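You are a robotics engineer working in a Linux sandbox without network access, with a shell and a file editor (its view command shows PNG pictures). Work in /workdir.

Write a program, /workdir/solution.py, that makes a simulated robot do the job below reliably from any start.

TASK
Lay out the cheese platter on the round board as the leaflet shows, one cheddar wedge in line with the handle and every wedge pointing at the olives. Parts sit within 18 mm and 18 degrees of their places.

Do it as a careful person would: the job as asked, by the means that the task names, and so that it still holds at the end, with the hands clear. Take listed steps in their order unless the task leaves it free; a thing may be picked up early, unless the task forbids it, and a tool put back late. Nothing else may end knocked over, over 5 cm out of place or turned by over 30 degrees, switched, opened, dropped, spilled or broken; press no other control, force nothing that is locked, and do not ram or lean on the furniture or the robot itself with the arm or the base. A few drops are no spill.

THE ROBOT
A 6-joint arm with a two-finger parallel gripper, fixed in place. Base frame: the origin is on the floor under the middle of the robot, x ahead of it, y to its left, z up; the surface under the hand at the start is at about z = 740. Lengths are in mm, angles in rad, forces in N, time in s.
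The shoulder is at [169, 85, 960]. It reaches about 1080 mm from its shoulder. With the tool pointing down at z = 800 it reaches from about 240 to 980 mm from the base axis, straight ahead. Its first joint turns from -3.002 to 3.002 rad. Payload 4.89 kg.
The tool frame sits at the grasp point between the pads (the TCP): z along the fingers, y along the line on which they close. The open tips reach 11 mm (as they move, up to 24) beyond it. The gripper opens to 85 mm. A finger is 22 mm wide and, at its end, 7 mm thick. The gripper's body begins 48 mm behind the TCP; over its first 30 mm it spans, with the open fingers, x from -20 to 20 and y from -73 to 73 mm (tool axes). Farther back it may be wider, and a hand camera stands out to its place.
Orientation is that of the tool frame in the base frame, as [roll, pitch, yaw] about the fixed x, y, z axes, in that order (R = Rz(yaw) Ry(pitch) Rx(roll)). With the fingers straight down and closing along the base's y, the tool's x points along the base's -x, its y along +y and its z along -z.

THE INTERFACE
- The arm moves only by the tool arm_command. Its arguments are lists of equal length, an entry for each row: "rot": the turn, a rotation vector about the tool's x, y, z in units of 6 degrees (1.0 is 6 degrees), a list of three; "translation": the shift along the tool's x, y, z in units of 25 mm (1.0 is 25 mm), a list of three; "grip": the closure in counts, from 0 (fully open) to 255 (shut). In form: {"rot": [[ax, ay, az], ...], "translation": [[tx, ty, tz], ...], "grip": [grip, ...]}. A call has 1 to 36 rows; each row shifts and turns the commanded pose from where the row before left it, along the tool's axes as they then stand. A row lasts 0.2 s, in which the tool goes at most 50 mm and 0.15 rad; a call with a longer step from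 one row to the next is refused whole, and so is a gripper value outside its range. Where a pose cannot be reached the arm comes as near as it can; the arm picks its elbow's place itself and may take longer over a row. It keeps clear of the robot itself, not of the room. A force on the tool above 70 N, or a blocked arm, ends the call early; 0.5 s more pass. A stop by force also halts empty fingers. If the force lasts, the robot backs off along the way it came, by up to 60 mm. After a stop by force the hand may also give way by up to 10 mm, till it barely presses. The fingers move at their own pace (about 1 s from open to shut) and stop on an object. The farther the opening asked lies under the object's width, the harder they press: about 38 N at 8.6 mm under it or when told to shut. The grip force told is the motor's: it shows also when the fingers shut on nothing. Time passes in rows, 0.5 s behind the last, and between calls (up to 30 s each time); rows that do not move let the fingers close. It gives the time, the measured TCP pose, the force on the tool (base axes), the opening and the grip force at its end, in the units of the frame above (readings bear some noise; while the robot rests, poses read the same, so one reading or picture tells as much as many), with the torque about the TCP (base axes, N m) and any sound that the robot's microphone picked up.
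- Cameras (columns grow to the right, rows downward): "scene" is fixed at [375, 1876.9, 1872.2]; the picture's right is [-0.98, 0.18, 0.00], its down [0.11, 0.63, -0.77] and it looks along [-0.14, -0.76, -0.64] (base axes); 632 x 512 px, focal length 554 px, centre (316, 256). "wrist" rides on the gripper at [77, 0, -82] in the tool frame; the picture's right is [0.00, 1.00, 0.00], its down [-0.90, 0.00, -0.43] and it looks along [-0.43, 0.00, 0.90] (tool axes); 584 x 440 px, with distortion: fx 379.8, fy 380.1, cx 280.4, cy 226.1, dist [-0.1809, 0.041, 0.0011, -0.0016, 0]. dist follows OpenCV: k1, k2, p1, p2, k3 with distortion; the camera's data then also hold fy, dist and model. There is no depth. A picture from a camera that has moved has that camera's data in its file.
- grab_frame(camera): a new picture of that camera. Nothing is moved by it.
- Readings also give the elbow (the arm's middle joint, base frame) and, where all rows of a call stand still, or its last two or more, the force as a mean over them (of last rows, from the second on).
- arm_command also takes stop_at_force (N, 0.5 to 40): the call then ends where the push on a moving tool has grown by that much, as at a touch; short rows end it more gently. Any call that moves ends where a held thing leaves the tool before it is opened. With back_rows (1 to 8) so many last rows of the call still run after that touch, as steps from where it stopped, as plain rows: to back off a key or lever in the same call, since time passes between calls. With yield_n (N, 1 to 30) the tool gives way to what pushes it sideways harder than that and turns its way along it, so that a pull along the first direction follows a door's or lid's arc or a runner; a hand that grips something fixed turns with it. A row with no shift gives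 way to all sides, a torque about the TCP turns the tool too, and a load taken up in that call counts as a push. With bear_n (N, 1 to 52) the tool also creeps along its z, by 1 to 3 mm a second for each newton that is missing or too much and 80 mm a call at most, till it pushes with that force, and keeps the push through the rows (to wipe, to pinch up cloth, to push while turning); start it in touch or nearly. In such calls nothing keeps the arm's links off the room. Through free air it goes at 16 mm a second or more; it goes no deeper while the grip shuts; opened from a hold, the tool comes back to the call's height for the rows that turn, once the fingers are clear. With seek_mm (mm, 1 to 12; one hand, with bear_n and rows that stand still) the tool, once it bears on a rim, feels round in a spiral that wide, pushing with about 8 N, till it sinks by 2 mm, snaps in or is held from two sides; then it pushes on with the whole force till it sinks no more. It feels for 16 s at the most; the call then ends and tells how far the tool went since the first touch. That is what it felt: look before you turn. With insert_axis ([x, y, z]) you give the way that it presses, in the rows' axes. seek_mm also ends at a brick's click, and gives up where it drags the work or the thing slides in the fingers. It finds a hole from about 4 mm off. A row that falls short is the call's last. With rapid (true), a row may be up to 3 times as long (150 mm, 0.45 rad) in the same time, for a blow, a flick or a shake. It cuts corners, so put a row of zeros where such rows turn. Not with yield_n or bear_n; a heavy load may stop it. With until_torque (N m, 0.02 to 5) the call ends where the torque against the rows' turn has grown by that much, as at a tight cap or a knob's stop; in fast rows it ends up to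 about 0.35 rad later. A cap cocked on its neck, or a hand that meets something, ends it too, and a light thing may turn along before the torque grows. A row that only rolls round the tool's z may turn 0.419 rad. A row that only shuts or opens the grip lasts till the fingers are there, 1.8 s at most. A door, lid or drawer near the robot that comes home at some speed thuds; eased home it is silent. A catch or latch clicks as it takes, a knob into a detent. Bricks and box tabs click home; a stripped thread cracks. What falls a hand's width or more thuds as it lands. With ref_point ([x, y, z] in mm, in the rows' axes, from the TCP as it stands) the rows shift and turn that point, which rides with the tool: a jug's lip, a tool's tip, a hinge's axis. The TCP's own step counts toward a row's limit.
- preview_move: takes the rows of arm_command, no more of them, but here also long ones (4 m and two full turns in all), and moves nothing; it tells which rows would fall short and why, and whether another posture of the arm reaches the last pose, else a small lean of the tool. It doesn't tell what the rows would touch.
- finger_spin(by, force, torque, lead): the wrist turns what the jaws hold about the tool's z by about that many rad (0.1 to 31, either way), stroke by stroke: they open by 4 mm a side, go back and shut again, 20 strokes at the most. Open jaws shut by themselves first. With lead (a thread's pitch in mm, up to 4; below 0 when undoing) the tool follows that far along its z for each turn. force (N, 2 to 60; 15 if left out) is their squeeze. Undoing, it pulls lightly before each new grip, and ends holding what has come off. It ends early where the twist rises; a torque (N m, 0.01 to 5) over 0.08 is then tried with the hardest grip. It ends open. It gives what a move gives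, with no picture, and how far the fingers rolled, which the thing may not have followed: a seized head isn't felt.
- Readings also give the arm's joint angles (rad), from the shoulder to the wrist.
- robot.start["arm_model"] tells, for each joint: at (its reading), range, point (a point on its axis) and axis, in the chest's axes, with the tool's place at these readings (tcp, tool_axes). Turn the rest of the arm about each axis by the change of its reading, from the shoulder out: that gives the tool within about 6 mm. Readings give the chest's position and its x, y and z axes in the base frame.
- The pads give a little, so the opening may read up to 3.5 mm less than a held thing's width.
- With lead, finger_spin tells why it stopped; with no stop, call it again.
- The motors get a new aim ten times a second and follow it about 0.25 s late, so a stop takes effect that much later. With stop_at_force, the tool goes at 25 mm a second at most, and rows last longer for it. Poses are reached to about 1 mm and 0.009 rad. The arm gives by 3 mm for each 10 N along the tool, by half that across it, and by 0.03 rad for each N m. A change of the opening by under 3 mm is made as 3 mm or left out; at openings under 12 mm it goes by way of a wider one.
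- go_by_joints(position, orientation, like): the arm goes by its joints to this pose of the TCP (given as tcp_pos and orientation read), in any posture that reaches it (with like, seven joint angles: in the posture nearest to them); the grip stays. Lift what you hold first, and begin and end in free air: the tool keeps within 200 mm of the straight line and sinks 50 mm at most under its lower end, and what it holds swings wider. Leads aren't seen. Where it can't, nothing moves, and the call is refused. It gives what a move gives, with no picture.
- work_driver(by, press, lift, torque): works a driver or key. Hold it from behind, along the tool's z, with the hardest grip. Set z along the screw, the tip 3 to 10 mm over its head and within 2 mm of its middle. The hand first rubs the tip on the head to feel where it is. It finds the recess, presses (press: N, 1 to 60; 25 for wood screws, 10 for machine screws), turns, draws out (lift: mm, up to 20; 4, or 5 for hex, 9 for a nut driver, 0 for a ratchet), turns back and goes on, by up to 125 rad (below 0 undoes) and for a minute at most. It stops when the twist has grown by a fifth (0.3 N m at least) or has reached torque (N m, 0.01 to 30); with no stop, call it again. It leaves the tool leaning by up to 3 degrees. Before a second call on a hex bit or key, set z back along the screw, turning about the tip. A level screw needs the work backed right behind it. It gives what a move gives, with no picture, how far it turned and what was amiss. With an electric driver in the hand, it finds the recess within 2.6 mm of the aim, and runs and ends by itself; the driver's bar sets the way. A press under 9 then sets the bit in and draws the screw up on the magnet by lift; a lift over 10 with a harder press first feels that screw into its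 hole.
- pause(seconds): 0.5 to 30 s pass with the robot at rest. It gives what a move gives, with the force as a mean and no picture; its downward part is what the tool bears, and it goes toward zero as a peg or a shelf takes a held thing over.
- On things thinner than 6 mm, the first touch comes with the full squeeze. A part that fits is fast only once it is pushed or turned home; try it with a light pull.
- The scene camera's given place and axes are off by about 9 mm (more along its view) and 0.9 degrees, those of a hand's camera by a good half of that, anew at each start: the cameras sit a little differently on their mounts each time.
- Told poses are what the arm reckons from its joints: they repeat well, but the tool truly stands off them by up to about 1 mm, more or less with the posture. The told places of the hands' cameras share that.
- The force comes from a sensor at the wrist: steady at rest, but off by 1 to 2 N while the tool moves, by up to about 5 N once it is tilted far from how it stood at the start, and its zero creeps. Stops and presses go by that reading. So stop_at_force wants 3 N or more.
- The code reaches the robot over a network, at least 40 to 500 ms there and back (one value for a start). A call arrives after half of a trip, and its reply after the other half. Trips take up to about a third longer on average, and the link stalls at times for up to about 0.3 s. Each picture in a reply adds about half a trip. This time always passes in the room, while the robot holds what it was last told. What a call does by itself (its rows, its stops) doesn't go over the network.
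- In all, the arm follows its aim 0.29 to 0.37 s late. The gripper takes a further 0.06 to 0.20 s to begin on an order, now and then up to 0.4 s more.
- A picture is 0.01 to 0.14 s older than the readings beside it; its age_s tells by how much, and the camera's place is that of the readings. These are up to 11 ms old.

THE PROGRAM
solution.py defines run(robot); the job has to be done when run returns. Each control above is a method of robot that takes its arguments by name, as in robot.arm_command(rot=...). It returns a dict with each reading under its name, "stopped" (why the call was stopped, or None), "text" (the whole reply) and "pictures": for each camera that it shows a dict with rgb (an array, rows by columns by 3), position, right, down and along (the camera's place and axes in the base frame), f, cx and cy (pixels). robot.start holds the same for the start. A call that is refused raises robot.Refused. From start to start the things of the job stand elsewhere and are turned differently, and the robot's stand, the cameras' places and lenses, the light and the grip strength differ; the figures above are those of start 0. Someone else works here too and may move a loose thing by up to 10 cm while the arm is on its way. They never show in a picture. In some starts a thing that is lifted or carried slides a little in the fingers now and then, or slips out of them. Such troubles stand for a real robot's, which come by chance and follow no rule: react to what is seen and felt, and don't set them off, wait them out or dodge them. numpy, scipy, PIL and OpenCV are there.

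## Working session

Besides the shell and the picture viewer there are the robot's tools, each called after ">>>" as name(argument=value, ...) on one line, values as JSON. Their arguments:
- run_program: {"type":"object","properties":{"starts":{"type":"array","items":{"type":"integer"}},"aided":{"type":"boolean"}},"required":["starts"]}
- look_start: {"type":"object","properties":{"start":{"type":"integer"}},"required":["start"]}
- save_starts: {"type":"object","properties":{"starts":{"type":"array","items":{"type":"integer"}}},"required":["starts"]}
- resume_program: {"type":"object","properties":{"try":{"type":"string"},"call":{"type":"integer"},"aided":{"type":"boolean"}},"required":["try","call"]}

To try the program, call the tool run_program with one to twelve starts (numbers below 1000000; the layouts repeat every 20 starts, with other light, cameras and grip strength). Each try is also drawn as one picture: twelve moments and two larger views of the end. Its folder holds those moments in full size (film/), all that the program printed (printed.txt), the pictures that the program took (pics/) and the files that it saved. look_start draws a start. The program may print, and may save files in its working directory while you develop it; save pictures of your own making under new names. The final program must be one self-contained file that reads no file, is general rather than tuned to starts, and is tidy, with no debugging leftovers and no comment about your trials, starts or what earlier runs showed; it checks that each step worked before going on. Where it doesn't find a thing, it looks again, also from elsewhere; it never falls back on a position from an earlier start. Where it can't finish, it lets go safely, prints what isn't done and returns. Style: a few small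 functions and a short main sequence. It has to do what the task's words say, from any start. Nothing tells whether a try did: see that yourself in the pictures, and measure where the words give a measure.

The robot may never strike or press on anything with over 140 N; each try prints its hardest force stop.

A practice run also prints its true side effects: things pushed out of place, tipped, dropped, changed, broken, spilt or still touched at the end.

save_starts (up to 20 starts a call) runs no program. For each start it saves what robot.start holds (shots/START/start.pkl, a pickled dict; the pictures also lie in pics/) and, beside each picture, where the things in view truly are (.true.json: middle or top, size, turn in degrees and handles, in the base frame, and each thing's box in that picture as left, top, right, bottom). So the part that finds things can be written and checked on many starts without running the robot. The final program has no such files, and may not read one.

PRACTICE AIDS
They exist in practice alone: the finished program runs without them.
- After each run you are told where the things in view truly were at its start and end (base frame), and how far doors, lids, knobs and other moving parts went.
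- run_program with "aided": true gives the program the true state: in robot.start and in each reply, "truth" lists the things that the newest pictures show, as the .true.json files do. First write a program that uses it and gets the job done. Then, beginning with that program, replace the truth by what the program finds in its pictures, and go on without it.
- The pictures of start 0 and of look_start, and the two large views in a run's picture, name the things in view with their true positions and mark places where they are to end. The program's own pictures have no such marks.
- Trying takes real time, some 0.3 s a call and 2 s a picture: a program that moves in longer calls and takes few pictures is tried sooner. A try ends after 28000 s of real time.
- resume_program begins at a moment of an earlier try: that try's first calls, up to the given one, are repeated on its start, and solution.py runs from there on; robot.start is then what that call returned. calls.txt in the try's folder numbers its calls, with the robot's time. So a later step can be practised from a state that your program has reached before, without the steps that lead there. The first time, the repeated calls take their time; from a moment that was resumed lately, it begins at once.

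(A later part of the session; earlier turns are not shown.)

```bash
cd /workdir; ls; ls runs | tail -30; cat w/main.py
```

```text
pics
runs
shots
solution.py
start0
w
014_start23
015_start23
015_start28
016_start20
016_start21
016_start22
016_start24
017_start25
017_start26
017_start27
017_start29
017_start30
017_start31
017_start32
017_start34
017_start35
017_start36
018_start34
019_start24
019_start29
019_start31
019_start34
020_start23
020_start24
020_start29
020_start33
020_start37
020_start38
020_start39
020_start49
"""Lays out the cheese platter on the round board as its leaflet shows.

Lengths are in mm and angles in rad. A pose on the table is (x, y, angle).
"""
from collections import Counter, namedtuple
from dataclasses import dataclass, replace

import cv2
import numpy as np
from scipy.optimize import least_squares
from scipy.sparse.csgraph import shortest_path
from scipy.spatial.transform import Rotation

TABLE_Z, TRAY_Z, BOARD_Z = 740.0, 744.0, 756.0
BOARD_RADIUS = 165.0
HEADROOM = 22.0                     # under a carried part: enough if it sags in the fingers, little if it falls
FIRST_JOINT = np.array([60.0, 0.0])
UP = np.array([0.0, 0.0, 1.0])
QUARTER = np.pi / 2
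STRETCH = 808.0                     # the most that upper arm and forearm are asked to span

# The leaflet's steps: kind, distance from the board's middle, degrees counter-clockwise from the handle.
LEAFLET = {'olives': (0, [0]), 'cheddar': (77, [0, 120, 240]), 'brie': (77, [60, 180, 300]),
           'honey': (124, [30]), 'almonds': (124, [150]), 'cranberries': (124, [270]),
           'rose': (124, [90, 210, 330]), 'bar': (140, [0, 120, 240]), 'ham': (140, [60, 180, 300])}
NEAR_ENOUGH = 8.0                   # mm and degrees; a part farther off is laid again
TOLERANCE = 18.0                    # mm and degrees


class Stuck(Exception):
    """The job cannot go on."""


# ---------------------------------------------------------------- geometry

def wrap(angle, period=2 * np.pi):
    return (angle + period / 2) % period - period / 2


def unit(angle):
    return np.stack([np.cos(angle), np.sin(angle)], -1)


def turned(points, angle):
    return points @ np.array([unit(angle), unit(angle + QUARTER)])


def placed(points, pose):
    return turned(points, pose[2]) + pose[:2]


def at_height(points, z):
    return np.concatenate([points, np.broadcast_to(z, np.shape(points)[:-1])[..., None]], -1)


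def apart(a, b):
    return np.linalg.norm(a[..., :2] - b[..., :2], axis=-1)


def bearing(point):
    return np.arctan2(*(point[:2] - FIRST_JOINT)[::-1])


def grid(centre, radius, step):
    ticks = step * np.arange(-(radius // step), radius // step + 1)
    return np.dstack(np.meshgrid(ticks, ticks)) + centre


def distances(corners):
    """How far along a line of corners each one lies."""
    return np.append(0, np.cumsum(np.linalg.norm(np.diff(corners, axis=0), axis=1)))


def spaced(corners, count):
    """Evenly spaced points from the first corner of a line to its last."""
    way = distances(corners)
    return np.transpose([np.interp(np.linspace(0, way[-1], count), way, values) for values in corners.T])


def outline(corners, count=60):
    """Evenly spaced points and outward normals of a counter-clockwise polygon."""
    ring = np.vstack([corners, corners[:1]])
    sides = np.diff(ring, axis=0)
    lengths = np.hypot(*sides.T)
    ends = np.cumsum(lengths)
    along = (np.arange(count) + 0.5) * ends[-1] / count
    i = np.searchsorted(ends, along)
    directions = sides[i] / lengths[i, None]
    return ring[i + 1] - directions * (ends[i] - along)[:, None], turned(directions, -QUARTER)


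def wedge(length, width):
    half = np.array([(length / 2 - 0.5, width / 4), (length / 2 - 2.2, width / 2), (-length / 2, 1.7)])
    return outline(np.vstack([half, half[::-1] * [1, -1]]))


def block(length, width):
    return outline(np.array([(-1, -1), (1, -1), (1, 1), (-1, 1)]) * [length / 2, width / 2])


def disc(diameter):
    normals = unit(np.radians(np.arange(0, 360, 6)))
    return diameter / 2 * normals, normals


# ---------------------------------------------------------------- the parts

# period: the turn after which a part looks the same, 0 if round. seen_at: the height of its visible outline.
# grips: cost by the hand's heading to the part's axis (degrees). The soft ham is only taken end to end.
Kind = namedtuple('Kind', 'outline period height seen_at grips')
ACROSS_WEDGE = {0: 0, 180: 0, 15: 0.3, -15: 0.3, 165: 0.3, 195: 0.3}
KINDS = {
    'olives': Kind(disc(54.6), 0, 34, 34, {0: 0}),
    'cheddar': Kind(wedge(62, 35.6), 2 * np.pi, 20, 20, {**ACROSS_WEDGE, 90: 0.8, -90: 0.8, 150: 2, 210: 2}),
    'brie': Kind(wedge(60, 38), 2 * np.pi, 22, 22, ACROSS_WEDGE),
    'honey': Kind(disc(46), 0, 28, 28, {0: 0}),
    'almonds': Kind(disc(46), 0, 28, 28, {0: 0}),
    'cranberries': Kind(disc(46), 0, 28, 28, {0: 0}),
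    'rose': Kind(disc(34), 0, 24, 18, {0: 0}),
    'bar': Kind(block(42, 22), np.pi, 19, 19, {0: 0, 90: 0.3}),
    'ham': Kind(block(52, 21), np.pi, 17, 9, {90: 0})}
POTS, MEATS = ('olives', 'honey', 'almonds', 'cranberries'), ('rose', 'ham')

# Bounds on each kind's traits: redness and yellowness beside the board's wood, grain, mottle, contrast, fit.
LOOKS = {
    'olives': [(-0.35, 0.1), (-0.1, 1.0), (0.05, 9), (0, 9), (0.4, 9), (0.46, 1)],
    'cheddar': [(-0.05, 0.45), (0.15, 1.3), (0, 0.06), (0, 0.25), (0.12, 9), (0.48, 1)],
    'brie': [(-0.42, -0.12), (-0.35, -0.08), (0, 0.04), (0, 0.04), (0.01, 9), (0.5, 1)],
    'honey': [(-0.3, 0.5), (-0.25, 1.9), (0, 0.05), (0, 9), (0.1, 9), (0.48, 1)],
    'almonds': [(0.03, 0.38), (0.08, 0.5), (0.05, 9), (0, 9), (0.4, 9), (0.46, 1)],
    'cranberries': [(-0.1, 0.55), (-0.45, -0.05), (0.05, 9), (0, 9), (0.4, 9), (0.46, 1)],
    'rose': [(0.25, 1.0), (-0.23, 0.15), (0.045, 9), (0, 9), (0.2, 9), (0.56, 1)],
    'bar': [(-0.35, -0.04), (-0.14, 0.17), (0, 0.05), (0, 0.12), (0.06, 9), (0.48, 1)],
    'ham': [(0.12, 0.65), (-0.28, 0.03), (0, 0.09), (0, 0.35), (0.15, 9), (0.5, 1)]}


@dataclass(eq=False)
class Part:
    name: str
    pose: np.ndarray
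    perch: float = 0.0              # how far it is propped up by something under it
    fit: float = 0.0

    @property
    def edge(self):
        return placed(KINDS[self.name].outline[0], self.pose)

    def overlaps(self, other):
        area, _ = cv2.intersectConvexConvex(*(cv2.convexHull(np.float32(part.edge)) for part in (self, other)))
        return area > 120

    def error(self, pose):
        """The greater of the distance (mm) and the turn (degrees) to that pose."""
        period = KINDS[self.name].period
        return max(apart(self.pose, pose), np.degrees(abs(wrap(self.pose[2] - pose[2], period))) if period else 0)


# ---------------------------------------------------------------- seeing the board

class Picture:
    """A wrist picture as log lightness, redness and yellowness. mount corrects the camera's told place."""

    def __init__(self, shot, mount):
        self.shot, self.mount = shot, mount
        self.place = np.array(shot['position'], float)
        self.axes = np.array([shot['right'], shot['down'], shot['along']], float)
        self.centre = (self.place + self.axes[2] * (BOARD_Z - self.place[2]) / self.axes[2, 2])[:2]
        blur = max(0.7, 250 / (self.place[2] - BOARD_Z))
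        r, g, b = cv2.split(np.log(cv2.GaussianBlur(shot['rgb'].astype(np.float32), (0, 0), blur) + 6))
        self.colour = cv2.merge([(r + g + b) / 3, r - g, g - b])

    def project(self, points):
        local = (points - self.place) @ self.axes.T - self.mount[:3]
        local = local @ Rotation.from_rotvec(self.mount[3:]).as_matrix()
        x, y = np.moveaxis(local[..., :2] / np.maximum(local[..., 2:], 1), -1, 0).clip(-1.3, 1.3)
        k1, k2, p1, p2, k3 = self.shot['dist']
        rr = x * x + y * y
        gain = 1 + rr * (k1 + rr * (k2 + rr * k3))
        u = self.shot['f'] * (x * gain + 2 * p1 * x * y + p2 * (rr + 2 * x * x)) + self.shot['cx']
        v = self.shot['fy'] * (y * gain + 2 * p2 * x * y + p1 * (rr + 2 * y * y)) + self.shot['cy']
        return np.stack([u, v], -1)

    def sample(self, points):
        """Colours at a table of points in space; NaN outside the picture."""
        pixels = self.project(points).astype(np.float32)
        return cv2.remap(self.colour, pixels, None, cv2.INTER_LINEAR, borderValue=(np.nan,) * 3)

    def board_tint(self, points):
        return self.sample(points) @ np.float32([0, 1, -0.3])

    def shows(self, part):
        """Whether the part would be seen whole, clear of the borders and of the open fingers."""
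        u, v = self.project(at_height(part.edge, BOARD_Z + 12)).T
        return bool(np.all((abs(u - 292) < 275) & (v > 15) & (v < np.where(abs(u - 275) < 120, 420, 275))))


# Points (x, y) and normals of the board's edge, with the handle along x.
RIM = np.hstack([BOARD_RADIUS * unit(np.radians(np.arange(15, 346, 3))), unit(np.radians(np.arange(15, 346, 3)))])
HANDLE = np.array([(x, 26.0 * side, 0, side) for x in range(174, 204, 3) for side in (-1, 1)]
                  + [(222, y, 1, 0) for y in range(-6, 7, 3)])


def spot_board(picture, step=3.0):
    """The board's rough pose, and how much of its rim and of its handle shows."""
    cells = grid(picture.centre, 600, step)
    tint = cv2.GaussianBlur(picture.board_tint(at_height(cells, BOARD_Z - 4)), (5, 5), 1.2)
    fall = -np.nan_to_num(np.dstack(np.gradient(tint)[::-1]))
    fall /= np.hypot(np.linalg.norm(fall, axis=2, keepdims=True), 0.01)
    ring = grid(0, BOARD_RADIUS + 2 * step, step)
    radius = np.maximum(np.linalg.norm(ring, axis=2, keepdims=True), 1)
    weight = np.maximum(1 - abs(radius - BOARD_RADIUS) / step, 0)
    rim = sum(cv2.filter2D(fall[..., i], -1, (ring / radius * weight / weight.sum())[..., i]) for i in (0, 1))
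    centre = cells.reshape(-1, 2)[rim.argmax()]

    def handle(angle):
        spots = (turned(HANDLE[:, :2], angle) + centre - cells[0, 0]) / step
        column, row = np.rint(spots).astype(int).clip(0, len(cells) - 1).T
        return (fall[row, column] * turned(HANDLE[:, 2:], angle)).sum(1).mean()

    angle = max(np.radians(np.arange(-180, 180)), key=handle)
    return np.append(centre, angle), rim.max(), handle(angle)


def board_edge(picture, pose):
    """Points and normals of the board's outline: its foot where the side faces the camera, else its top."""
    edge = np.vstack([RIM, HANDLE])
    points, normals = placed(edge[:, :2], pose), turned(edge[:, 2:], pose[2])
    facing = ((picture.place[:2] - points) * normals).sum(1) > 0
    return at_height(points, np.where(facing, TABLE_Z, BOARD_Z)), at_height(normals, 0.0)


def trace_board(picture, pose, reach):
    """Indices and pixels of the outline's points that show as a step from board to table."""
    points, normals = board_edge(picture, pose)
    offsets = np.arange(-reach - 2, reach + 2.1, 0.25)
    tint = picture.board_tint(points[:, None] + offsets[:, None] * normals[:, None])
    fall = np.nan_to_num(cv2.blur(tint[:, :-12] - tint[:, 12:], (5, 1)))
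    best = fall.argmax(1)
    seen = np.flatnonzero((fall.max(1) > 0.06) & (best > 0) & (best < fall.shape[1] - 1))
    return seen, picture.project(points[seen] + offsets[best[seen] + 6, None] * normals[seen])


def fit_board(pictures, guess, reaches):
    """Fits the board's pose, and the camera's mount if the guess has one appended. Also gives the share that fits."""
    scale = np.array([30, 30, 0.1, 12, 12, 12, 0.015, 0.015, 0.015])[:len(guess)]

    def misfit(change):
        x, errors = guess + scale * change, []
        for picture, (seen, pixels) in zip(pictures, traces):
            picture.mount = x[3:] if len(x) > 3 else picture.mount
            points, normals = (a[seen] for a in board_edge(picture, x))
            model = picture.project(points)
            along = picture.project(points + np.cross(UP, normals)) - model
            errors.append(((pixels - model) * turned(along, QUARTER)).sum(1) / np.linalg.norm(along, axis=1))
        return np.concatenate(errors + [change])

    change = np.zeros(len(guess))
    for reach in reaches:
        traces = [trace_board(picture, guess + scale * change, reach) for picture in pictures]
        change = least_squares(misfit, change, loss='cauchy', f_scale=reach / 5).x
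    share = np.sum(abs(misfit(change)[:-len(guess)]) < 1.5) / len(pictures) / (len(RIM) + len(HANDLE))
    return guess + scale * change, share


@dataclass
class Board:
    pose: np.ndarray
    wood: np.ndarray

    def floor(self, points):
        return np.where(apart(points, self.pose) < BOARD_RADIUS, BOARD_Z, TRAY_Z)

    def foot(self, part):
        return self.floor(part.pose) + part.perch

    def places(self, name):
        """Poses for that kind: wedges point at the middle, bars and rolls lie along the rim."""
        radius, degrees = LEAFLET[name]
        across = QUARTER if KINDS[name].period == np.pi else 0
        return [np.append(self.pose[:2] + radius * unit(a), a + across) for a in self.pose[2] + np.radians(degrees)]


# ---------------------------------------------------------------- seeing the parts

def edge_field(colour, step):
    """Edges as doubled-angle vectors of length up to 1, whatever their contrast and sign."""
    dy, dx = np.nan_to_num(np.gradient(colour, step, axis=(0, 1)))
    field = cv2.merge([(dx * dx - dy * dy).sum(2), 2 * (dx * dy).sum(2)])
    power = cv2.dilate((dx * dx + dy * dy).sum(2), np.ones((3, 3))) + 0.008 ** 2
    return cv2.GaussianBlur(field / power[..., None], (0, 0), 0.6 / step)


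def outline_fit(name, field, step, angle):
    """For each cell, how well the edges follow that kind's outline set there at that angle."""
    points, normals = KINDS[name].outline
    if name in POTS:
        points, normals = np.vstack([points, points - 3.2 * normals]), np.vstack([normals, normals])
    half = int(np.hypot(*points.T).max() / step) + 2
    columns, rows = np.maximum(1 - abs(np.arange(-half, half + 1) - turned(points, angle).T[..., None] / step), 0)
    doubled = unit(2 * (np.arctan2(normals[:, 1], normals[:, 0]) + angle)) / len(points)
    return sum(cv2.filter2D(field[..., i], -1, rows.T * doubled[:, i] @ columns) for i in (0, 1))


def scan(picture, board, name, centre, radius, step, angles, perch=0.0):
    """Parts whose outline fits the picture's edges within the radius, the best first."""
    cells = grid(centre[:2], radius + 36, step)
    colour = picture.sample(at_height(cells, board.floor(cells) + perch + KINDS[name].seen_at))
    if name in MEATS:               # petals and marbling make edges all over, but the redness is even
        colour = cv2.GaussianBlur(colour @ np.float32([0, 1, -1]), (0, 0), 1.5 / step)[..., None]
    field = edge_field(colour, step)
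    fits = np.array([outline_fit(name, field, step, angle) for angle in angles])
    fit = fits.max(0) * (apart(cells, centre) <= radius)
    peaks = (fit == cv2.dilate(fit, np.ones((11, 11)))) & (fit > 0.28)
    poses = np.dstack([cells, angles[fits.argmax(0)]])[peaks]
    return sorted((Part(name, pose, perch, f) for pose, f in zip(poses, fit[peaks])), key=lambda part: -part.fit)
< truncated lines 353-517 >
...art at this pose, the finger tips just clear of the floor."""
    tip = 24 - 13.3 * ((width - 12) / 73) ** 2
    height = tip * np.cos(lean) + 11 * abs(np.sin(lean)) + 3.5
    heading = pose[2] + offset
    point = pose[:2] + turned(np.array([(11 - height) * np.tan(lean), middle]), heading)
    return Hand(np.append(point, floor + height), heading, lean)


def crowding(hand, width, edges):
    """For each outline, a cost that grows as the open fingers come near it."""
    along, across = abs(turned(edges - hand.point[:2], -hand.heading)).T
    gaps = np.array([along - 11 - 15 * abs(hand.lean), abs(across - width / 2 - 9) - 9])
    clearance = (np.linalg.norm(gaps.clip(0), axis=0) + gaps.max(0).clip(max=0)).min(0).clip(max=15)
    return 0.3 * (2 - clearance).clip(0) + 0.02 * (15 - clearance)


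def effort(hand, width, edges, misses):
    """The cost of a grasp: endless out of reach, and high among other things or where the same one has failed."""
    if not (hand.reachable() and hand.raised(65).reachable()):
        return np.inf
    twist = abs(wrap(hand.heading - hand.posture()[0]))
    failures = sum(apart(miss.point, hand.point) < 8 and abs(wrap(miss.heading - hand.heading, np.pi)) < 0.15
                   for miss in misses)
    return crowding(hand, width, edges).sum() + 0.08 * twist + 0.7 * failures


def plan(part, goal, others, board, misses):
    """The cheapest way to take the part to the goal, or None; with the neighbour that is in its way, if any."""
    kind = KINDS[part.name]
    edges = np.array([other.edge for other in others]).reshape(-1, 60, 2)
    taken = TAKEN * (apart(edges[:, :, None], Part(part.name, goal).edge).min((1, 2)) < 3)
    rim = placed(disc(2 * BOARD_RADIUS)[0], board.pose)

    def best(pose, floor):
        around = edges if floor >= BOARD_Z else np.vstack([edges, rim[None]])
        hands = [grasp(pose, floor, offset + spin, lean, middle, width)
                 for spin in np.arange(0, 6.28, kind.period or np.radians(15))]
        return min(((effort(hand, width, around, misses), hand) for hand in hands), key=lambda option: option[0])

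    moves = []
    for offset, cost in zip(np.radians(list(kind.grips)), kind.grips.values()):
        middle, width = span(part.name, offset)
        for lean in np.radians([0, 8, -8, -14, -20, -25, -30, -35, -40]):
            (taking, pick), (laying, place) = best(part.pose, board.foot(part)), best(goal, board.floor(goal))
            if taking + laying < np.inf:
                trouble = taken + crowding(pick, width, edges) + crowding(place, width, edges)
                blocker = others[trouble.argmax()] if trouble.max(initial=0) > CRAMPED else None
                moves.append(Move(cost + taking + laying + taken.sum() + 2 * abs(lean),
                                  part, goal, width, pick, place, blocker))
                break
    return min(moves, key=lambda move: move.cost, default=None)


def skyline(part, others, board, cell=3.0, size=500):
    """A function that gives the least height at which the part's foot, and the fingers, pass over points."""
    def index(points):
        return np.rint((points - board.pose[:2]) / cell + size / 2).astype(np.int32).clip(0, size - 1)

    def widened(by):
        across = 2 * round((apart(part.edge, part.pose).max() + by) / cell) + 1
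        return cv2.dilate(tops, cv2.getStructuringElement(cv2.MORPH_ELLIPSE, (across, across)))

    tops = np.full((size, size), BOARD_Z, np.float32)
    for other in others:
        cv2.fillConvexPoly(tops, index(other.edge), float(board.foot(other) + KINDS[other.name].height))
    least = np.maximum(widened(2) + HEADROOM, widened(12) + 3).T
    return lambda points: least[tuple(np.moveaxis(index(points), -1, 0))]


def route(move, others, board):
    """A low way for the held part's foot: round the other things where it can, else over them."""
    height = skyline(move.part, others, board)
    ring = unit(np.radians(np.arange(-90, 270, 15)))
    far_side = np.minimum(205 * ring[:13], [185, 205])          # on the near side the table ends
    stops = np.vstack([move.part.pose[:2], move.goal[:2], placed(np.vstack([140 * ring, far_side]), board.pose)])
    lines = np.linspace(stops[:, None], stops, 80)
    risk = 0.3 * (height(lines) - BOARD_Z - HEADROOM) + 2 * (abs(apart(lines, board.pose) - BOARD_RADIUS) < 18)
    costs = apart(stops[:, None], stops) * (1 + risk.mean(0)) + 5
    previous, order = shortest_path(costs, indices=0, return_predecessors=True)[1], [1]
    while order[0] != 0:
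        order.insert(0, previous[order[0]])
    points = spaced(stops[order], 150)
    way = distances(points)
    return at_height(points, (height(points) - (abs(way[:, None] - way) - 15).clip(0)).max(1))


# ---------------------------------------------------------------- the job

class Platter:
    """What is known of the board and the parts, and the steps that change it."""

    def __init__(self, robot):
        self.robot, self.arm = robot, Arm(robot)
        self.mount, self.board, self.leaflet = np.zeros(6), None, None
        self.parts, self.tray_spots, self.misses = [], [], []

    def snap(self):
        return Picture(self.robot.grab_frame(camera='wrist')['pictures']['wrist'], self.mount)

    def view_board(self, centre, turn=0.0):
        heading = bearing(centre) + turn
        self.arm.view(centre[:2] + 45 * unit(heading), 440, heading)
        return self.snap()

    def find_board(self):
        """Sweeps the table for the board; gives its rough pose and a picture of it from above."""
        for distance, direction in [(d, a) for d in (450, 330) for a in (-0.25, 0.45, -0.95, 1.15)]:
            self.arm.go(Hand(np.append(FIRST_JOINT + distance * unit(direction), 1200), direction, 0.0))
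            pose, rim, _ = spot_board(self.snap())
            for turn in (0, -1.2, 1.2) if rim > 0.4 else ():
                picture = self.view_board(pose, turn)
                pose, rim, handle = spot_board(picture)
                if rim > 0.55 and handle > 0.65:
                    return pose, picture
        raise Stuck('the board was not found')

    def calibrate(self):
        """Fits the board's pose and the camera's mount together, from views all round, high and low."""
        for _ in range(3):
            pose, picture = self.find_board()
            wood = np.nanmedian(picture.sample(at_height(grid(pose[:2], 110, 3), BOARD_Z)), (0, 1))[1:]
            pictures = [picture, self.view_board(pose, -1.6), self.view_board(pose, 1.6)]
            for ahead, aside, turn in ((100, 0, 2.0), (40, 130, 0.0), (100, 0, 0.0), (40, -130, 0.0), (100, 0, -2.2)):
                heading = bearing(pose) + turn
                spot = pose[:2] + turned(np.array([ahead, aside]), heading)
                self.arm.go(Hand(np.append(spot, BOARD_Z + 100), heading, 0.0))
                pictures.append(self.snap())
            x, share = fit_board(pictures, np.append(pose, self.mount), (16, 8, 3))
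            if share > 0.35:
                self.mount, self.board, self.leaflet = x[3:], Board(x[:3], wood), x[:3]
                return
        raise Stuck('the board could not be measured')

    def under_leaflet(self, point):
        """Whether a point lies where the leaflet stands, beyond the handle; its drawings are no parts."""
        ahead, aside = turned(point[:2] - self.leaflet[:2], -self.leaflet[2])
        return ahead > 215 and abs(aside) < 260

    def take_stock(self, picture, radius):
        """Brings the list of parts up to date with a picture; whether all that should show were still there."""
        in_view = [old for old in self.parts if picture.shows(old) and apart(old.pose, picture.centre) < radius]
        fresh = [measure(picture, self.board, old) for old in in_view]
        self.parts = [old for old in self.parts if old not in in_view] + list(filter(None, fresh))
        for part in find_parts(picture, self.board, radius):
            if not self.under_leaflet(part.pose) and not any(map(part.overlaps, self.parts)):
                self.parts.append(part)
        return None not in fresh

    def check_board(self):
        """Measures the board and all that lies on it anew, from a second side if something seems gone."""
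        for turn in (0.0, -1.2):
            picture = self.view_board(self.board.pose, turn)
            pose, share = fit_board([picture], self.board.pose, (6, 3))
            if share < 0.6:
                pose, picture = self.find_board()
                pose, _ = fit_board([picture], pose, (6, 3))
            self.board.pose = pose
            if self.take_stock(picture, 240):
                return

    def survey(self, point, turn=0.0):
        heading = bearing(point) + turn
        if not self.under_leaflet(point) and self.arm.view(point[:2] + 35 * unit(heading), 380, heading):
            self.take_stock(self.snap(), 260)

    def lookouts(self):
        """Points to survey, with turns of the hand: the trays on both sides of the board first."""
        trays = [(0, 330), (0, -330)]
        spots = trays + [(0, 0), (120, 380), (120, -380), (-170, 330), (-170, -330), (-220, 0), (0, 480), (0, -480)]
        return [(placed(np.array(spot), self.leaflet), turn)
                for spot, turn in zip(trays + spots + trays, [0, 0] + [-1.3] * len(spots) + [1.3, 1.3])]

    def survey_trays(self):
        for lookout in self.lookouts()[:2]:
            self.survey(*lookout)
        self.tray_spots = [part.pose for part in self.parts]

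    def open_places(self, name, tolerance=NEAR_ENOUGH):
        return [goal for goal in self.board.places(name)
                if not any(p.name == name and p.error(goal) < tolerance for p in self.parts)]

    def loose(self, name):
        return [p for p in self.parts
                if p.name == name and all(p.error(goal) >= NEAR_ENOUGH for goal in self.board.places(name))]

    def best_move(self, part, goals):
        others = [other for other in self.parts if other is not part]
        moves = filter(None, (plan(part, goal, others, self.board, self.misses) for goal in goals))
        return min(moves, key=lambda move: move.cost + apart(part.pose, move.goal) / 1000, default=None)

    def unblocked(self, move):
        """That move, or first one that takes the thing in its way to its own place or back to a tray."""
        if move and move.blocker:
            stray = move.blocker in self.loose(move.blocker.name)
            goals = self.open_places(move.blocker.name) if stray else []
            clearing = self.best_move(move.blocker, goals + self.tray_spots)
            if clearing and clearing.cost < move.cost:
                return self.unblocked(clearing)
        return move if move and move.cost < TAKEN else None

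    def next_move(self, name):
        """A move toward laying that kind, for the loose part nearest the board's middle; searches if need be."""
        for lookout in [None] + self.lookouts():
            if lookout:
                self.survey(*lookout)
            goals = self.open_places(name)
            if not goals:
                break
            for part in sorted(self.loose(name), key=lambda part: apart(part.pose, self.board.pose)):
                move = self.unblocked(self.best_move(part, goals))
                if move:
                    return move
        return None

    def approach(self, move):
        """Comes down over the part, measuring it till two looks agree; gives the move made exact, or None."""
        self.arm.ask_opening(move.width + 12)
        for height in (65, 38, 38, 38):
            self.arm.go(move.pick.raised(height))
            picture, old = self.snap(), move.part
            guesses = [old] + [replace(old, perch=perch) for perch in (10, 20) if height == 65]
            part = next(filter(None, (measure(picture, self.board, guess) for guess in guesses)), None)
            self.parts.remove(old)
            if part is None:
                return None
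            self.parts.append(part)
            move = self.best_move(part, [move.goal])
            if move is None or move.cost >= TAKEN:
                return None
            self.arm.ask_opening(move.width + 12)
            if height == 38 and part.error(old.pose) < 3.5 and abs(wrap(move.pick.heading - self.arm.hand.heading)) < 0.2:
                return move
        return None

    def pick(self, move):
        """Lowers the open fingers round the part and closes them; whether they hold it."""
        self.arm.go(move.pick.raised(38))
        if self.arm.lower(move.pick) > KINDS[move.part.name].height - 12:
            return False
        self.arm.grip(move.width - 3.8)
        return self.arm.width < move.width + 3 and (self.arm.squeeze > 1.5 or move.part.name == 'ham')

    def carry(self, move):
        """Takes the held part to its goal and sets it down; False if it didn't get there."""
        start = self.arm.hand
        end = move.place.raised(start.point[2] - move.pick.point[2])
        via = route(move, self.parts, self.board) + (end.point[2] - self.board.floor(move.goal)) * UP
        arrived = (self.arm.go(start.raised(via[0, 2] - start.point[2]), step=12)
                   and self.arm.go(end.raised(via[-1, 2] - end.point[2]), step=25, via=via[3:-3]))
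        if arrived:
            self.arm.lower(end)
        elif self.arm.squeeze > 1.5:
            self.arm.lower(self.arm.hand.raised(end.point[2] - self.arm.hand.point[2] - 16))
        return arrived

    def lay(self, move):
        """Makes one move, and leaves the hand open and clear whatever comes of it."""
        move = self.approach(move)
        if move is None:
            return
        if self.pick(move):
            self.parts.remove(move.part)
            if self.carry(move):
                self.parts.append(Part(move.part.name, move.goal))
        else:
            self.misses.append(move.pick)
        self.arm.grip(move.width + 11)
        self.arm.go(self.arm.hand.raised(max(BOARD_Z + 85 - self.arm.hand.point[2], 0)), step=20)

    def lay_kind(self, name):
        for _ in range(len(LEAFLET[name][1]) + 3):
            move = self.next_move(name)
            if move is None:
                return
            self.lay(move)
            self.check_board()

    def undone(self):
        return [name for name in LEAFLET for _ in self.open_places(name, TOLERANCE)]


def run(robot):
    platter = Platter(robot)
    arm = platter.arm
    try:
        arm.go(arm.hand.raised(max(1150 - arm.hand.point[2], 0)))
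        platter.calibrate()
        platter.survey_trays()
        rounds = Counter()
        while due := [name for name in LEAFLET if platter.open_places(name) and rounds[name] < 3]:
            rounds[due[0]] += 1
            platter.lay_kind(due[0])
        undone = platter.undone()
        print('Not in place: ' + ', '.join(undone) if undone else 'The platter is laid out.')
    except (Stuck, robot.Refused) as trouble:
        print('The platter is not finished:', trouble)
```

```bash
cd /workdir; cat w/debug.py; cat w/load.py; cat w/score.py; cat w/ed.py
```

```text
# ================= practice logging =================
import pickle, time
_run = run
def run(robot):
    log = []; state = {}
    def T(): return state.get('clock', 0)
    ac = robot.arm_command; gf = robot.grab_frame
    class R:
        Refused = robot.Refused; start = robot.start
        def arm_command(s, **k):
            r = ac(**k); state['clock'] = r['clock']
            if r['stopped']: note('stop' if 'as much as was ask' in r['stopped'] or 'left the tool' in r['stopped'] else 'STOP', r['stopped'][:50], np.round(r['tcp_pos']), np.round(r['force'], 1), r['gripper_width'], r['grip_force'])
            return r
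        def grab_frame(s, **k):
            r = gf(**k); p = state['p']
            log.append(dict(truth=r.get('truth'), mount=p.mount, board=p.board and (p.board.pose, p.board.wood), hand=tuple(p.arm.hand), width=p.arm.width,
                            tag=state.get('tag'), parts=[(q.name, q.pose) for q in p.parts]))
            if r.get('truth'):
                old = state.get('truth'); state['truth'] = r['truth']
                if old and len(old) == len(r['truth']):
                    for a, b in zip(old, r['truth']):
                        d = np.linalg.norm(np.subtract(a['centre'], b['centre']))
                        if d > 4 and a['name'] == b['name'] and not (state.get('held') is not None and apart(np.array(a['centre']), state['held']) < 12): note('TRUTH moved', a['name'], a['centre'], b['centre'], b['yaw'], b['tilt'])
                state['held'] = None if state.get('tag') != 'pick' else state.get('held')
            return r
    lines = []; loud = []
    def note(*a):
        lines.append(f'{T():6.1f} #{len(log)} ' + ' '.join(map(str, a)))
        if str(a[0]).split()[0].isupper(): loud.append(lines[-1][:170])
    def hook(cls, name, before=None, after=None):
        f = getattr(cls, name)
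        def g(s, *a, **k):
            if cls is Platter: state['p'] = s; state['tag'] = name
            if before: before(s, *a)
            r = f(s, *a, **k)
            if after: after(s, r, *a)
            return r
        setattr(cls, name, g)
    np.set_printoptions(precision=1, suppress=True, linewidth=200)
    def stock(s): return ' '.join(f'{n[:3]}{sum(p.name == n for p in s.parts)}' for n in LEAFLET)
    hook(Platter, 'calibrate', after=lambda s, r: note('calibrated', s.board.pose * [1, 1, 57.3], s.mount * [1, 1, 1, 57.3, 57.3, 57.3], s.board.wood * 100))
    hook(Platter, 'survey', after=lambda s, r, *a: note('survey', a[0], stock(s)))
    hook(Platter, 'find_board', after=lambda s, r: note('found' if s.board is None else 'REFOUND', r[0]))
    def checked(s, r):
        err = [(p.name, round(float(min(p.error(g) for g in s.board.places(p.name))), 1)) for p in s.parts if s.board.floor(p.pose) == BOARD_Z]
        ok = all(sum(p.name == n for p in s.parts) == len(LEAFLET[n][1]) for n in LEAFLET) and all(e[1] < 8 for e in err)
        note('check' if ok or state.get('stock') == stock(s) and all(e[1] < 8 for e in err) else 'CHECK', stock(s), 'worst', max(err, key=lambda e: e[1], default=None)); state['err'] = err; state['stock'] = stock(s)
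    hook(Platter, 'check_board', after=checked)
    hook(Platter, 'approach', after=lambda s, r, m: note('approach', m.part.name, m.part.pose * [1, 1, 57.3], 'd', (r.part.pose - m.part.pose) * [1, 1, 57.3], 'fit', round(r.part.fit, 2), 'perch', r.part.perch, 'cost', round(r.cost, 2), 'w', round(r.width, 1), 'lean', round(np.degrees(r.pick.lean)), round(r.pick.posture()[1])) if r else note('LOST at hover', m.part.name, m.part.pose))
    hook(Platter, 'unblocked', after=lambda s, r, m: m and m.blocker and note('BLOCKED', m.part.name, m.part.pose, 'by', m.blocker.name, round(m.cost, 1), '->', r and (r.part.name, r.goal)))
    def picking(s, m): state['held'] = m.part.pose
    hook(Platter, 'pick', before=picking, after=lambda s, r, m: note('pick' if r else 'PICK failed', m.part.name, s.arm.hand.point - m.pick.point, s.arm.width, s.arm.squeeze))
    hook(Platter, 'carry', after=lambda s, r, *a: note('carry' if r is True or r is np.True_ else f'CARRY {r}', s.arm.hand.point - a[0].place.point, s.arm.width, s.arm.squeeze))
    t0 = time.process_time()
    try:
        _run(R())
    finally:
        print('\n'.join(loud[:6]), len(loud), 'events')
        print('time', T(), 'cpu', round(time.process_time() - t0), 'pics', len(log), 'worst', sorted(state.get('err', []), key=lambda e: -e[1])[:3])
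        open('log.txt', 'w').write('\n'.join(lines) + '\n'); pickle.dump(log, open('log.pkl', 'wb'))
import sys,glob,json,pickle,cv2,numpy as np,warnings
sys.path.insert(0,'w'); warnings.simplefilter('ignore')
import main as S
np.set_printoptions(precision=3,suppress=True,linewidth=170)
class Run:
    def __init__(s,d):
        s.d=d if d.startswith('runs') else sorted(glob.glob(f'runs/*_start{d}'))[-1]
        s.log=pickle.load(open(s.d+'/log.pkl','rb')); s.files=sorted(glob.glob(s.d+'/pics/*_wrist.json'),key=lambda f:int(f.split('/')[-1].split('_')[0]))[1:]
    def pic(s,n):
        f=s.files[n-1]; j=json.load(open(f)); j['rgb']=cv2.imread(f[:-5]+'.png')[:,:,::-1].copy()
        e=s.log[n-1]; return S.Picture(j,e['mount']), e['board'] and S.Board(*e['board']), e
def sheet(ims,n=3,out='w/a.png'):
    ims=list(ims)
    while len(ims)%n: ims.append(ims[0]*0)
    cv2.imwrite(out,np.vstack([np.hstack(ims[r:r+n]) for r in range(0,len(ims),n)]))
def show(r,ns,n=3,scale=1):
    ims=[]
    for i in ns:
        p,b,e=r.pic(i); im=p.shot['rgb'][:,:,::-1].copy()
        for name,pose in e['parts']:
            for q in p.project(S.at_height(S.Part(name,pose).edge[::3],b.floor(pose)+S.KINDS[name].seen_at)): cv2.circle(im,tuple(q.astype(int).tolist()),1,(0,255,0),-1)
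        cv2.putText(im,f"{i} {e['tag']}",(5,20),0,.6,(255,0,0),2); ims.append(cv2.resize(im,None,fx=scale,fy=scale,interpolation=cv2.INTER_AREA))
    sheet(ims,n)
"""true final errors of aided runs, from the last logged truth"""
from ev import *
for d in sys.argv[1:]:
    r=Run(d); T=r.log[-1]['truth']; t=T[0]; h=np.radians(t['yaw']+90); b=S.Board(np.append(np.array(t['centre'][:2])-28.5*S.unit(h),h),None)
    E=sorted([(round(float(min(q.error(g) for g in b.places(q.name))),1),q.name) for q in truths(r.log[-1])])[::-1]
    print(d,len(E),E[:3],[(t['name'],t['tilt']) for t in T if t['tilt']>=5])
def edit(path,*pairs):
    s=open(path).read()
    for a,b in pairs:
        if isinstance(a,tuple):
            i=s.index(a[0]); j=s.index(a[1],i); s=s[:i]+b+s[j:]
        else:
            assert s.count(a)==1,(s.count(a),a); s=s.replace(a,b)
    open(path,'w').write(s)
```

```bash
cd /workdir; sed -n 296,470p w/main.py
```

```text
    if name in POTS:
        points, normals = np.vstack([points, points - 3.2 * normals]), np.vstack([normals, normals])
    half = int(np.hypot(*points.T).max() / step) + 2
    columns, rows = np.maximum(1 - abs(np.arange(-half, half + 1) - turned(points, angle).T[..., None] / step), 0)
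    doubled = unit(2 * (np.arctan2(normals[:, 1], normals[:, 0]) + angle)) / len(points)
    return sum(cv2.filter2D(field[..., i], -1, rows.T * doubled[:, i] @ columns) for i in (0, 1))


def scan(picture, board, name, centre, radius, step, angles, perch=0.0):
    """Parts whose outline fits the picture's edges within the radius, the best first."""
    cells = grid(centre[:2], radius + 36, step)
    colour = picture.sample(at_height(cells, board.floor(cells) + perch + KINDS[name].seen_at))
    if name in MEATS:               # petals and marbling make edges all over, but the redness is even
        colour = cv2.GaussianBlur(colour @ np.float32([0, 1, -1]), (0, 0), 1.5 / step)[..., None]
    field = edge_field(colour, step)
    fits = np.array([outline_fit(name, field, step, angle) for angle in angles])
    fit = fits.max(0) * (apart(cells, centre) <= radius)
    peaks = (fit == cv2.dilate(fit, np.ones((11, 11)))) & (fit > 0.28)
    poses = np.dstack([cells, angles[fits.argmax(0)]])[peaks]
    return sorted((Part(name, pose, perch, f) for pose, f in zip(poses, fit[peaks])), key=lambda part: -part.fit)


def traits(picture, board, part):
    """Redness, yellowness, grain and mottle within the outline, its contrast all round, and its fit."""
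    kind = KINDS[part.name]
    points, normals = kind.outline

    def colours(spots, height):
        return picture.sample(at_height(placed(spots, part.pose), board.foot(part) + height))

    inside = colours(np.linspace(0.1, 0.7, 7)[:, None, None] * points, kind.seen_at)
    tint = np.median(inside[..., 1:], (0, 1))
    grain = np.median(abs(np.diff(inside[:6, :, 0], 2, axis=0)))
    mottle = np.percentile(np.linalg.norm(inside[..., 1:] - tint, axis=2), 80)
    if part.name in POTS:
        light = colours(points - np.array([0.5, 1.5, 2.5, 4, 5.5])[:, None, None] * normals, kind.seen_at)[..., 0]
        contrast = light[:3].max(0) - light[3:].min(0)
    else:
        facing = turned(normals, part.pose[2]) @ (picture.place[:2] - part.pose[:2]) > 0
        outside = colours((points + 3.5 * normals)[None], np.where(facing, 0, kind.height))[0]
        contrast = np.linalg.norm(outside[:, 1:] - tint, axis=1)
    return np.array([*(tint - board.wood), grain, mottle, np.percentile(contrast, 15), part.fit])


def looks_right(picture, board, part, rigour=1.0):
    """Whether the traits lie within that kind's bounds; under 1, any contrast and that share of the fit will do."""
    low, high = np.transpose(LOOKS[part.name])
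    if rigour < 1:
        low[-2:] = -np.inf, rigour * low[-1]
    if part.fit < low[-1]:
        return False
    found = traits(picture, board, part)
    return bool(np.all((low <= found) & (found <= high)))


def measure(picture, board, part):
    """The part measured finely close to where it is thought to be, or None if it isn't there."""
    turns = np.radians(np.arange(-9, 10, 1.5)) if KINDS[part.name].period else np.zeros(1)
    for best in scan(picture, board, part.name, part.pose, 8, 0.75, part.pose[2] + turns, part.perch)[:1]:
        if apart(best.pose, part.pose) < 7 and looks_right(picture, board, best, 0.85):
            return best
    return None


def find_parts(picture, board, radius):
    """All parts that show within the radius of the picture's middle, the surest first."""
    found = []
    for name, kind in KINDS.items():
        for rough in scan(picture, board, name, picture.centre, radius, 2.0, np.arange(0, kind.period + 0.01, 0.13)):
            if picture.shows(rough) and looks_right(picture, board, rough, 0.7):
                found.append(measure(picture, board, rough))
    found = [part for part in found if part and looks_right(picture, board, part)]
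    return sorted(found, key=lambda part: (part.name not in POTS, -part.fit))


# ---------------------------------------------------------------- the arm

class Hand(namedtuple('Hand', 'point heading lean')):
    """A tool pose: the camera looks toward heading, and the fingers lean that way from straight down."""

    @property
    def axes(self):
        return Rotation.from_euler('ZY', [self.heading, -self.lean]).as_matrix() @ np.diag([-1.0, 1.0, -1.0])

    def raised(self, by):
        return self._replace(point=self.point + by * UP)

    def posture(self):
        """The direction of the arm's plane, and the distance from the shoulder to the first wrist joint."""
        along = self.axes[:, 2]
        wrist = self.point - 242 * along - np.append(FIRST_JOINT, 960)
        plane = np.arctan2(wrist[1], wrist[0]) - np.arcsin(134 / max(np.hypot(*wrist[:2]), 135))
        link = np.cross(along, np.append(unit(plane + QUARTER), 0))
        joint = wrist - 100 * link / np.linalg.norm(link)
        return plane, np.hypot(joint[:2] @ unit(plane), joint[2])

    def reachable(self):
        plane, stretch = self.posture()
        return stretch < STRETCH and abs(wrap(self.heading - plane)) < 2.9 and apart(self.point, FIRST_JOINT) > 220

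    def drawn_in(self):
        """This pose, moved toward the base as far as the arm is too short for it."""
        plane, stretch = self.posture()
        return self._replace(point=self.point - max(stretch - STRETCH, 0) * np.append(unit(plane), 0))


class Arm:
    def __init__(self, robot):
        self.robot, self.counts = robot, 0
        self.read(robot.start)

    def read(self, reply):
        self.width, self.squeeze = reply['gripper_width'], reply['grip_force']
        self.axes = Rotation.from_euler('xyz', reply['orientation']).as_matrix()
        heading = np.arctan2(self.axes[1, 1], self.axes[0, 1]) - QUARTER
        lean = np.arctan2(self.axes[:2, 2] @ unit(heading), -self.axes[2, 2])
        self.hand = Hand(np.array(reply['tcp_pos'], float), heading, lean)

    def send(self, turns, shifts, **options):
        """Runs rows of turns (rad) and shifts (mm); False if they were stopped."""
        for i in range(0, len(turns), 36):
            rows = slice(i, i + 36)
            reply = self.robot.arm_command(rot=(np.degrees(turns[rows]) / 6).tolist(),
                                           translation=(shifts[rows] / 25).tolist(),
                                           grip=[self.counts] * len(turns[rows]), **options)
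            self.read(reply)
            if reply['stopped']:
                return False
        return True

    def go(self, goal, step=40, via=(), **options):
        """Moves in straight lines, turning the way that keeps the last joint off its limit; whether it got there."""
        start = self.hand
        before, after = start.posture()[0], goal.posture()[0]
        turn = after + wrap(goal.heading - after) - before - wrap(start.heading - before)
        tilt, corners = goal.lean - start.lean, np.array([start.point, *via, goal.point])
        count = int(np.hypot(distances(corners)[-1] / step, np.hypot(turn, tilt) / 0.13)) + 2
        path = [Hand(point, start.heading + turn * t, start.lean + tilt * t).drawn_in()
                for point, t in zip(spaced(corners, count), np.linspace(0, 1, count))][1:]
        frames = np.array([self.axes] + [hand.axes for hand in path])
        turns = Rotation.from_matrix(frames[:-1].transpose(0, 2, 1) @ frames[1:]).as_rotvec()
        shifts = np.einsum('ni,nij->nj', np.diff([hand.point for hand in [start] + path], axis=0), frames[:-1])
        return self.send(turns, shifts, **options) and np.linalg.norm(self.hand.point - goal.point) < 12

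    def lower(self, goal):
        """Goes down gently till there or in touch; gives the height left."""
        self.go(goal, step=4, stop_at_force=4)
        return self.hand.point[2] - goal.point[2]

    def ask_opening(self, width):
        self.counts = int(np.clip(round((85 - width) * 3), 0, 255))

    def grip(self, width):
        self.ask_opening(width)
        for _ in range(3):
            if self.send(np.zeros((4, 3)), np.zeros((4, 3))):
                return

    def view(self, point, distance, heading):
        """Aims the camera at a point of the table, from as straight above as the arm reaches."""
        self.ask_opening(85)
        for tilt in np.radians(np.arange(0, 51, 10)):
            hand = Hand(None, heading, tilt - np.radians(25.5))
            camera = np.append(point[:2] - distance * np.sin(tilt) * unit(heading), BOARD_Z + distance * np.cos(tilt))
            hand = hand._replace(point=camera - hand.axes @ [77, 0, -82])
            if hand.reachable():
                return self.go(hand)
        return False


# ---------------------------------------------------------------- planning a move

Move = namedtuple('Move', 'cost part goal width pick place blocker')
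CRAMPED, TAKEN = 1.5, 10.0          # costs: a finger would land on a neighbour; something lies on the goal
```

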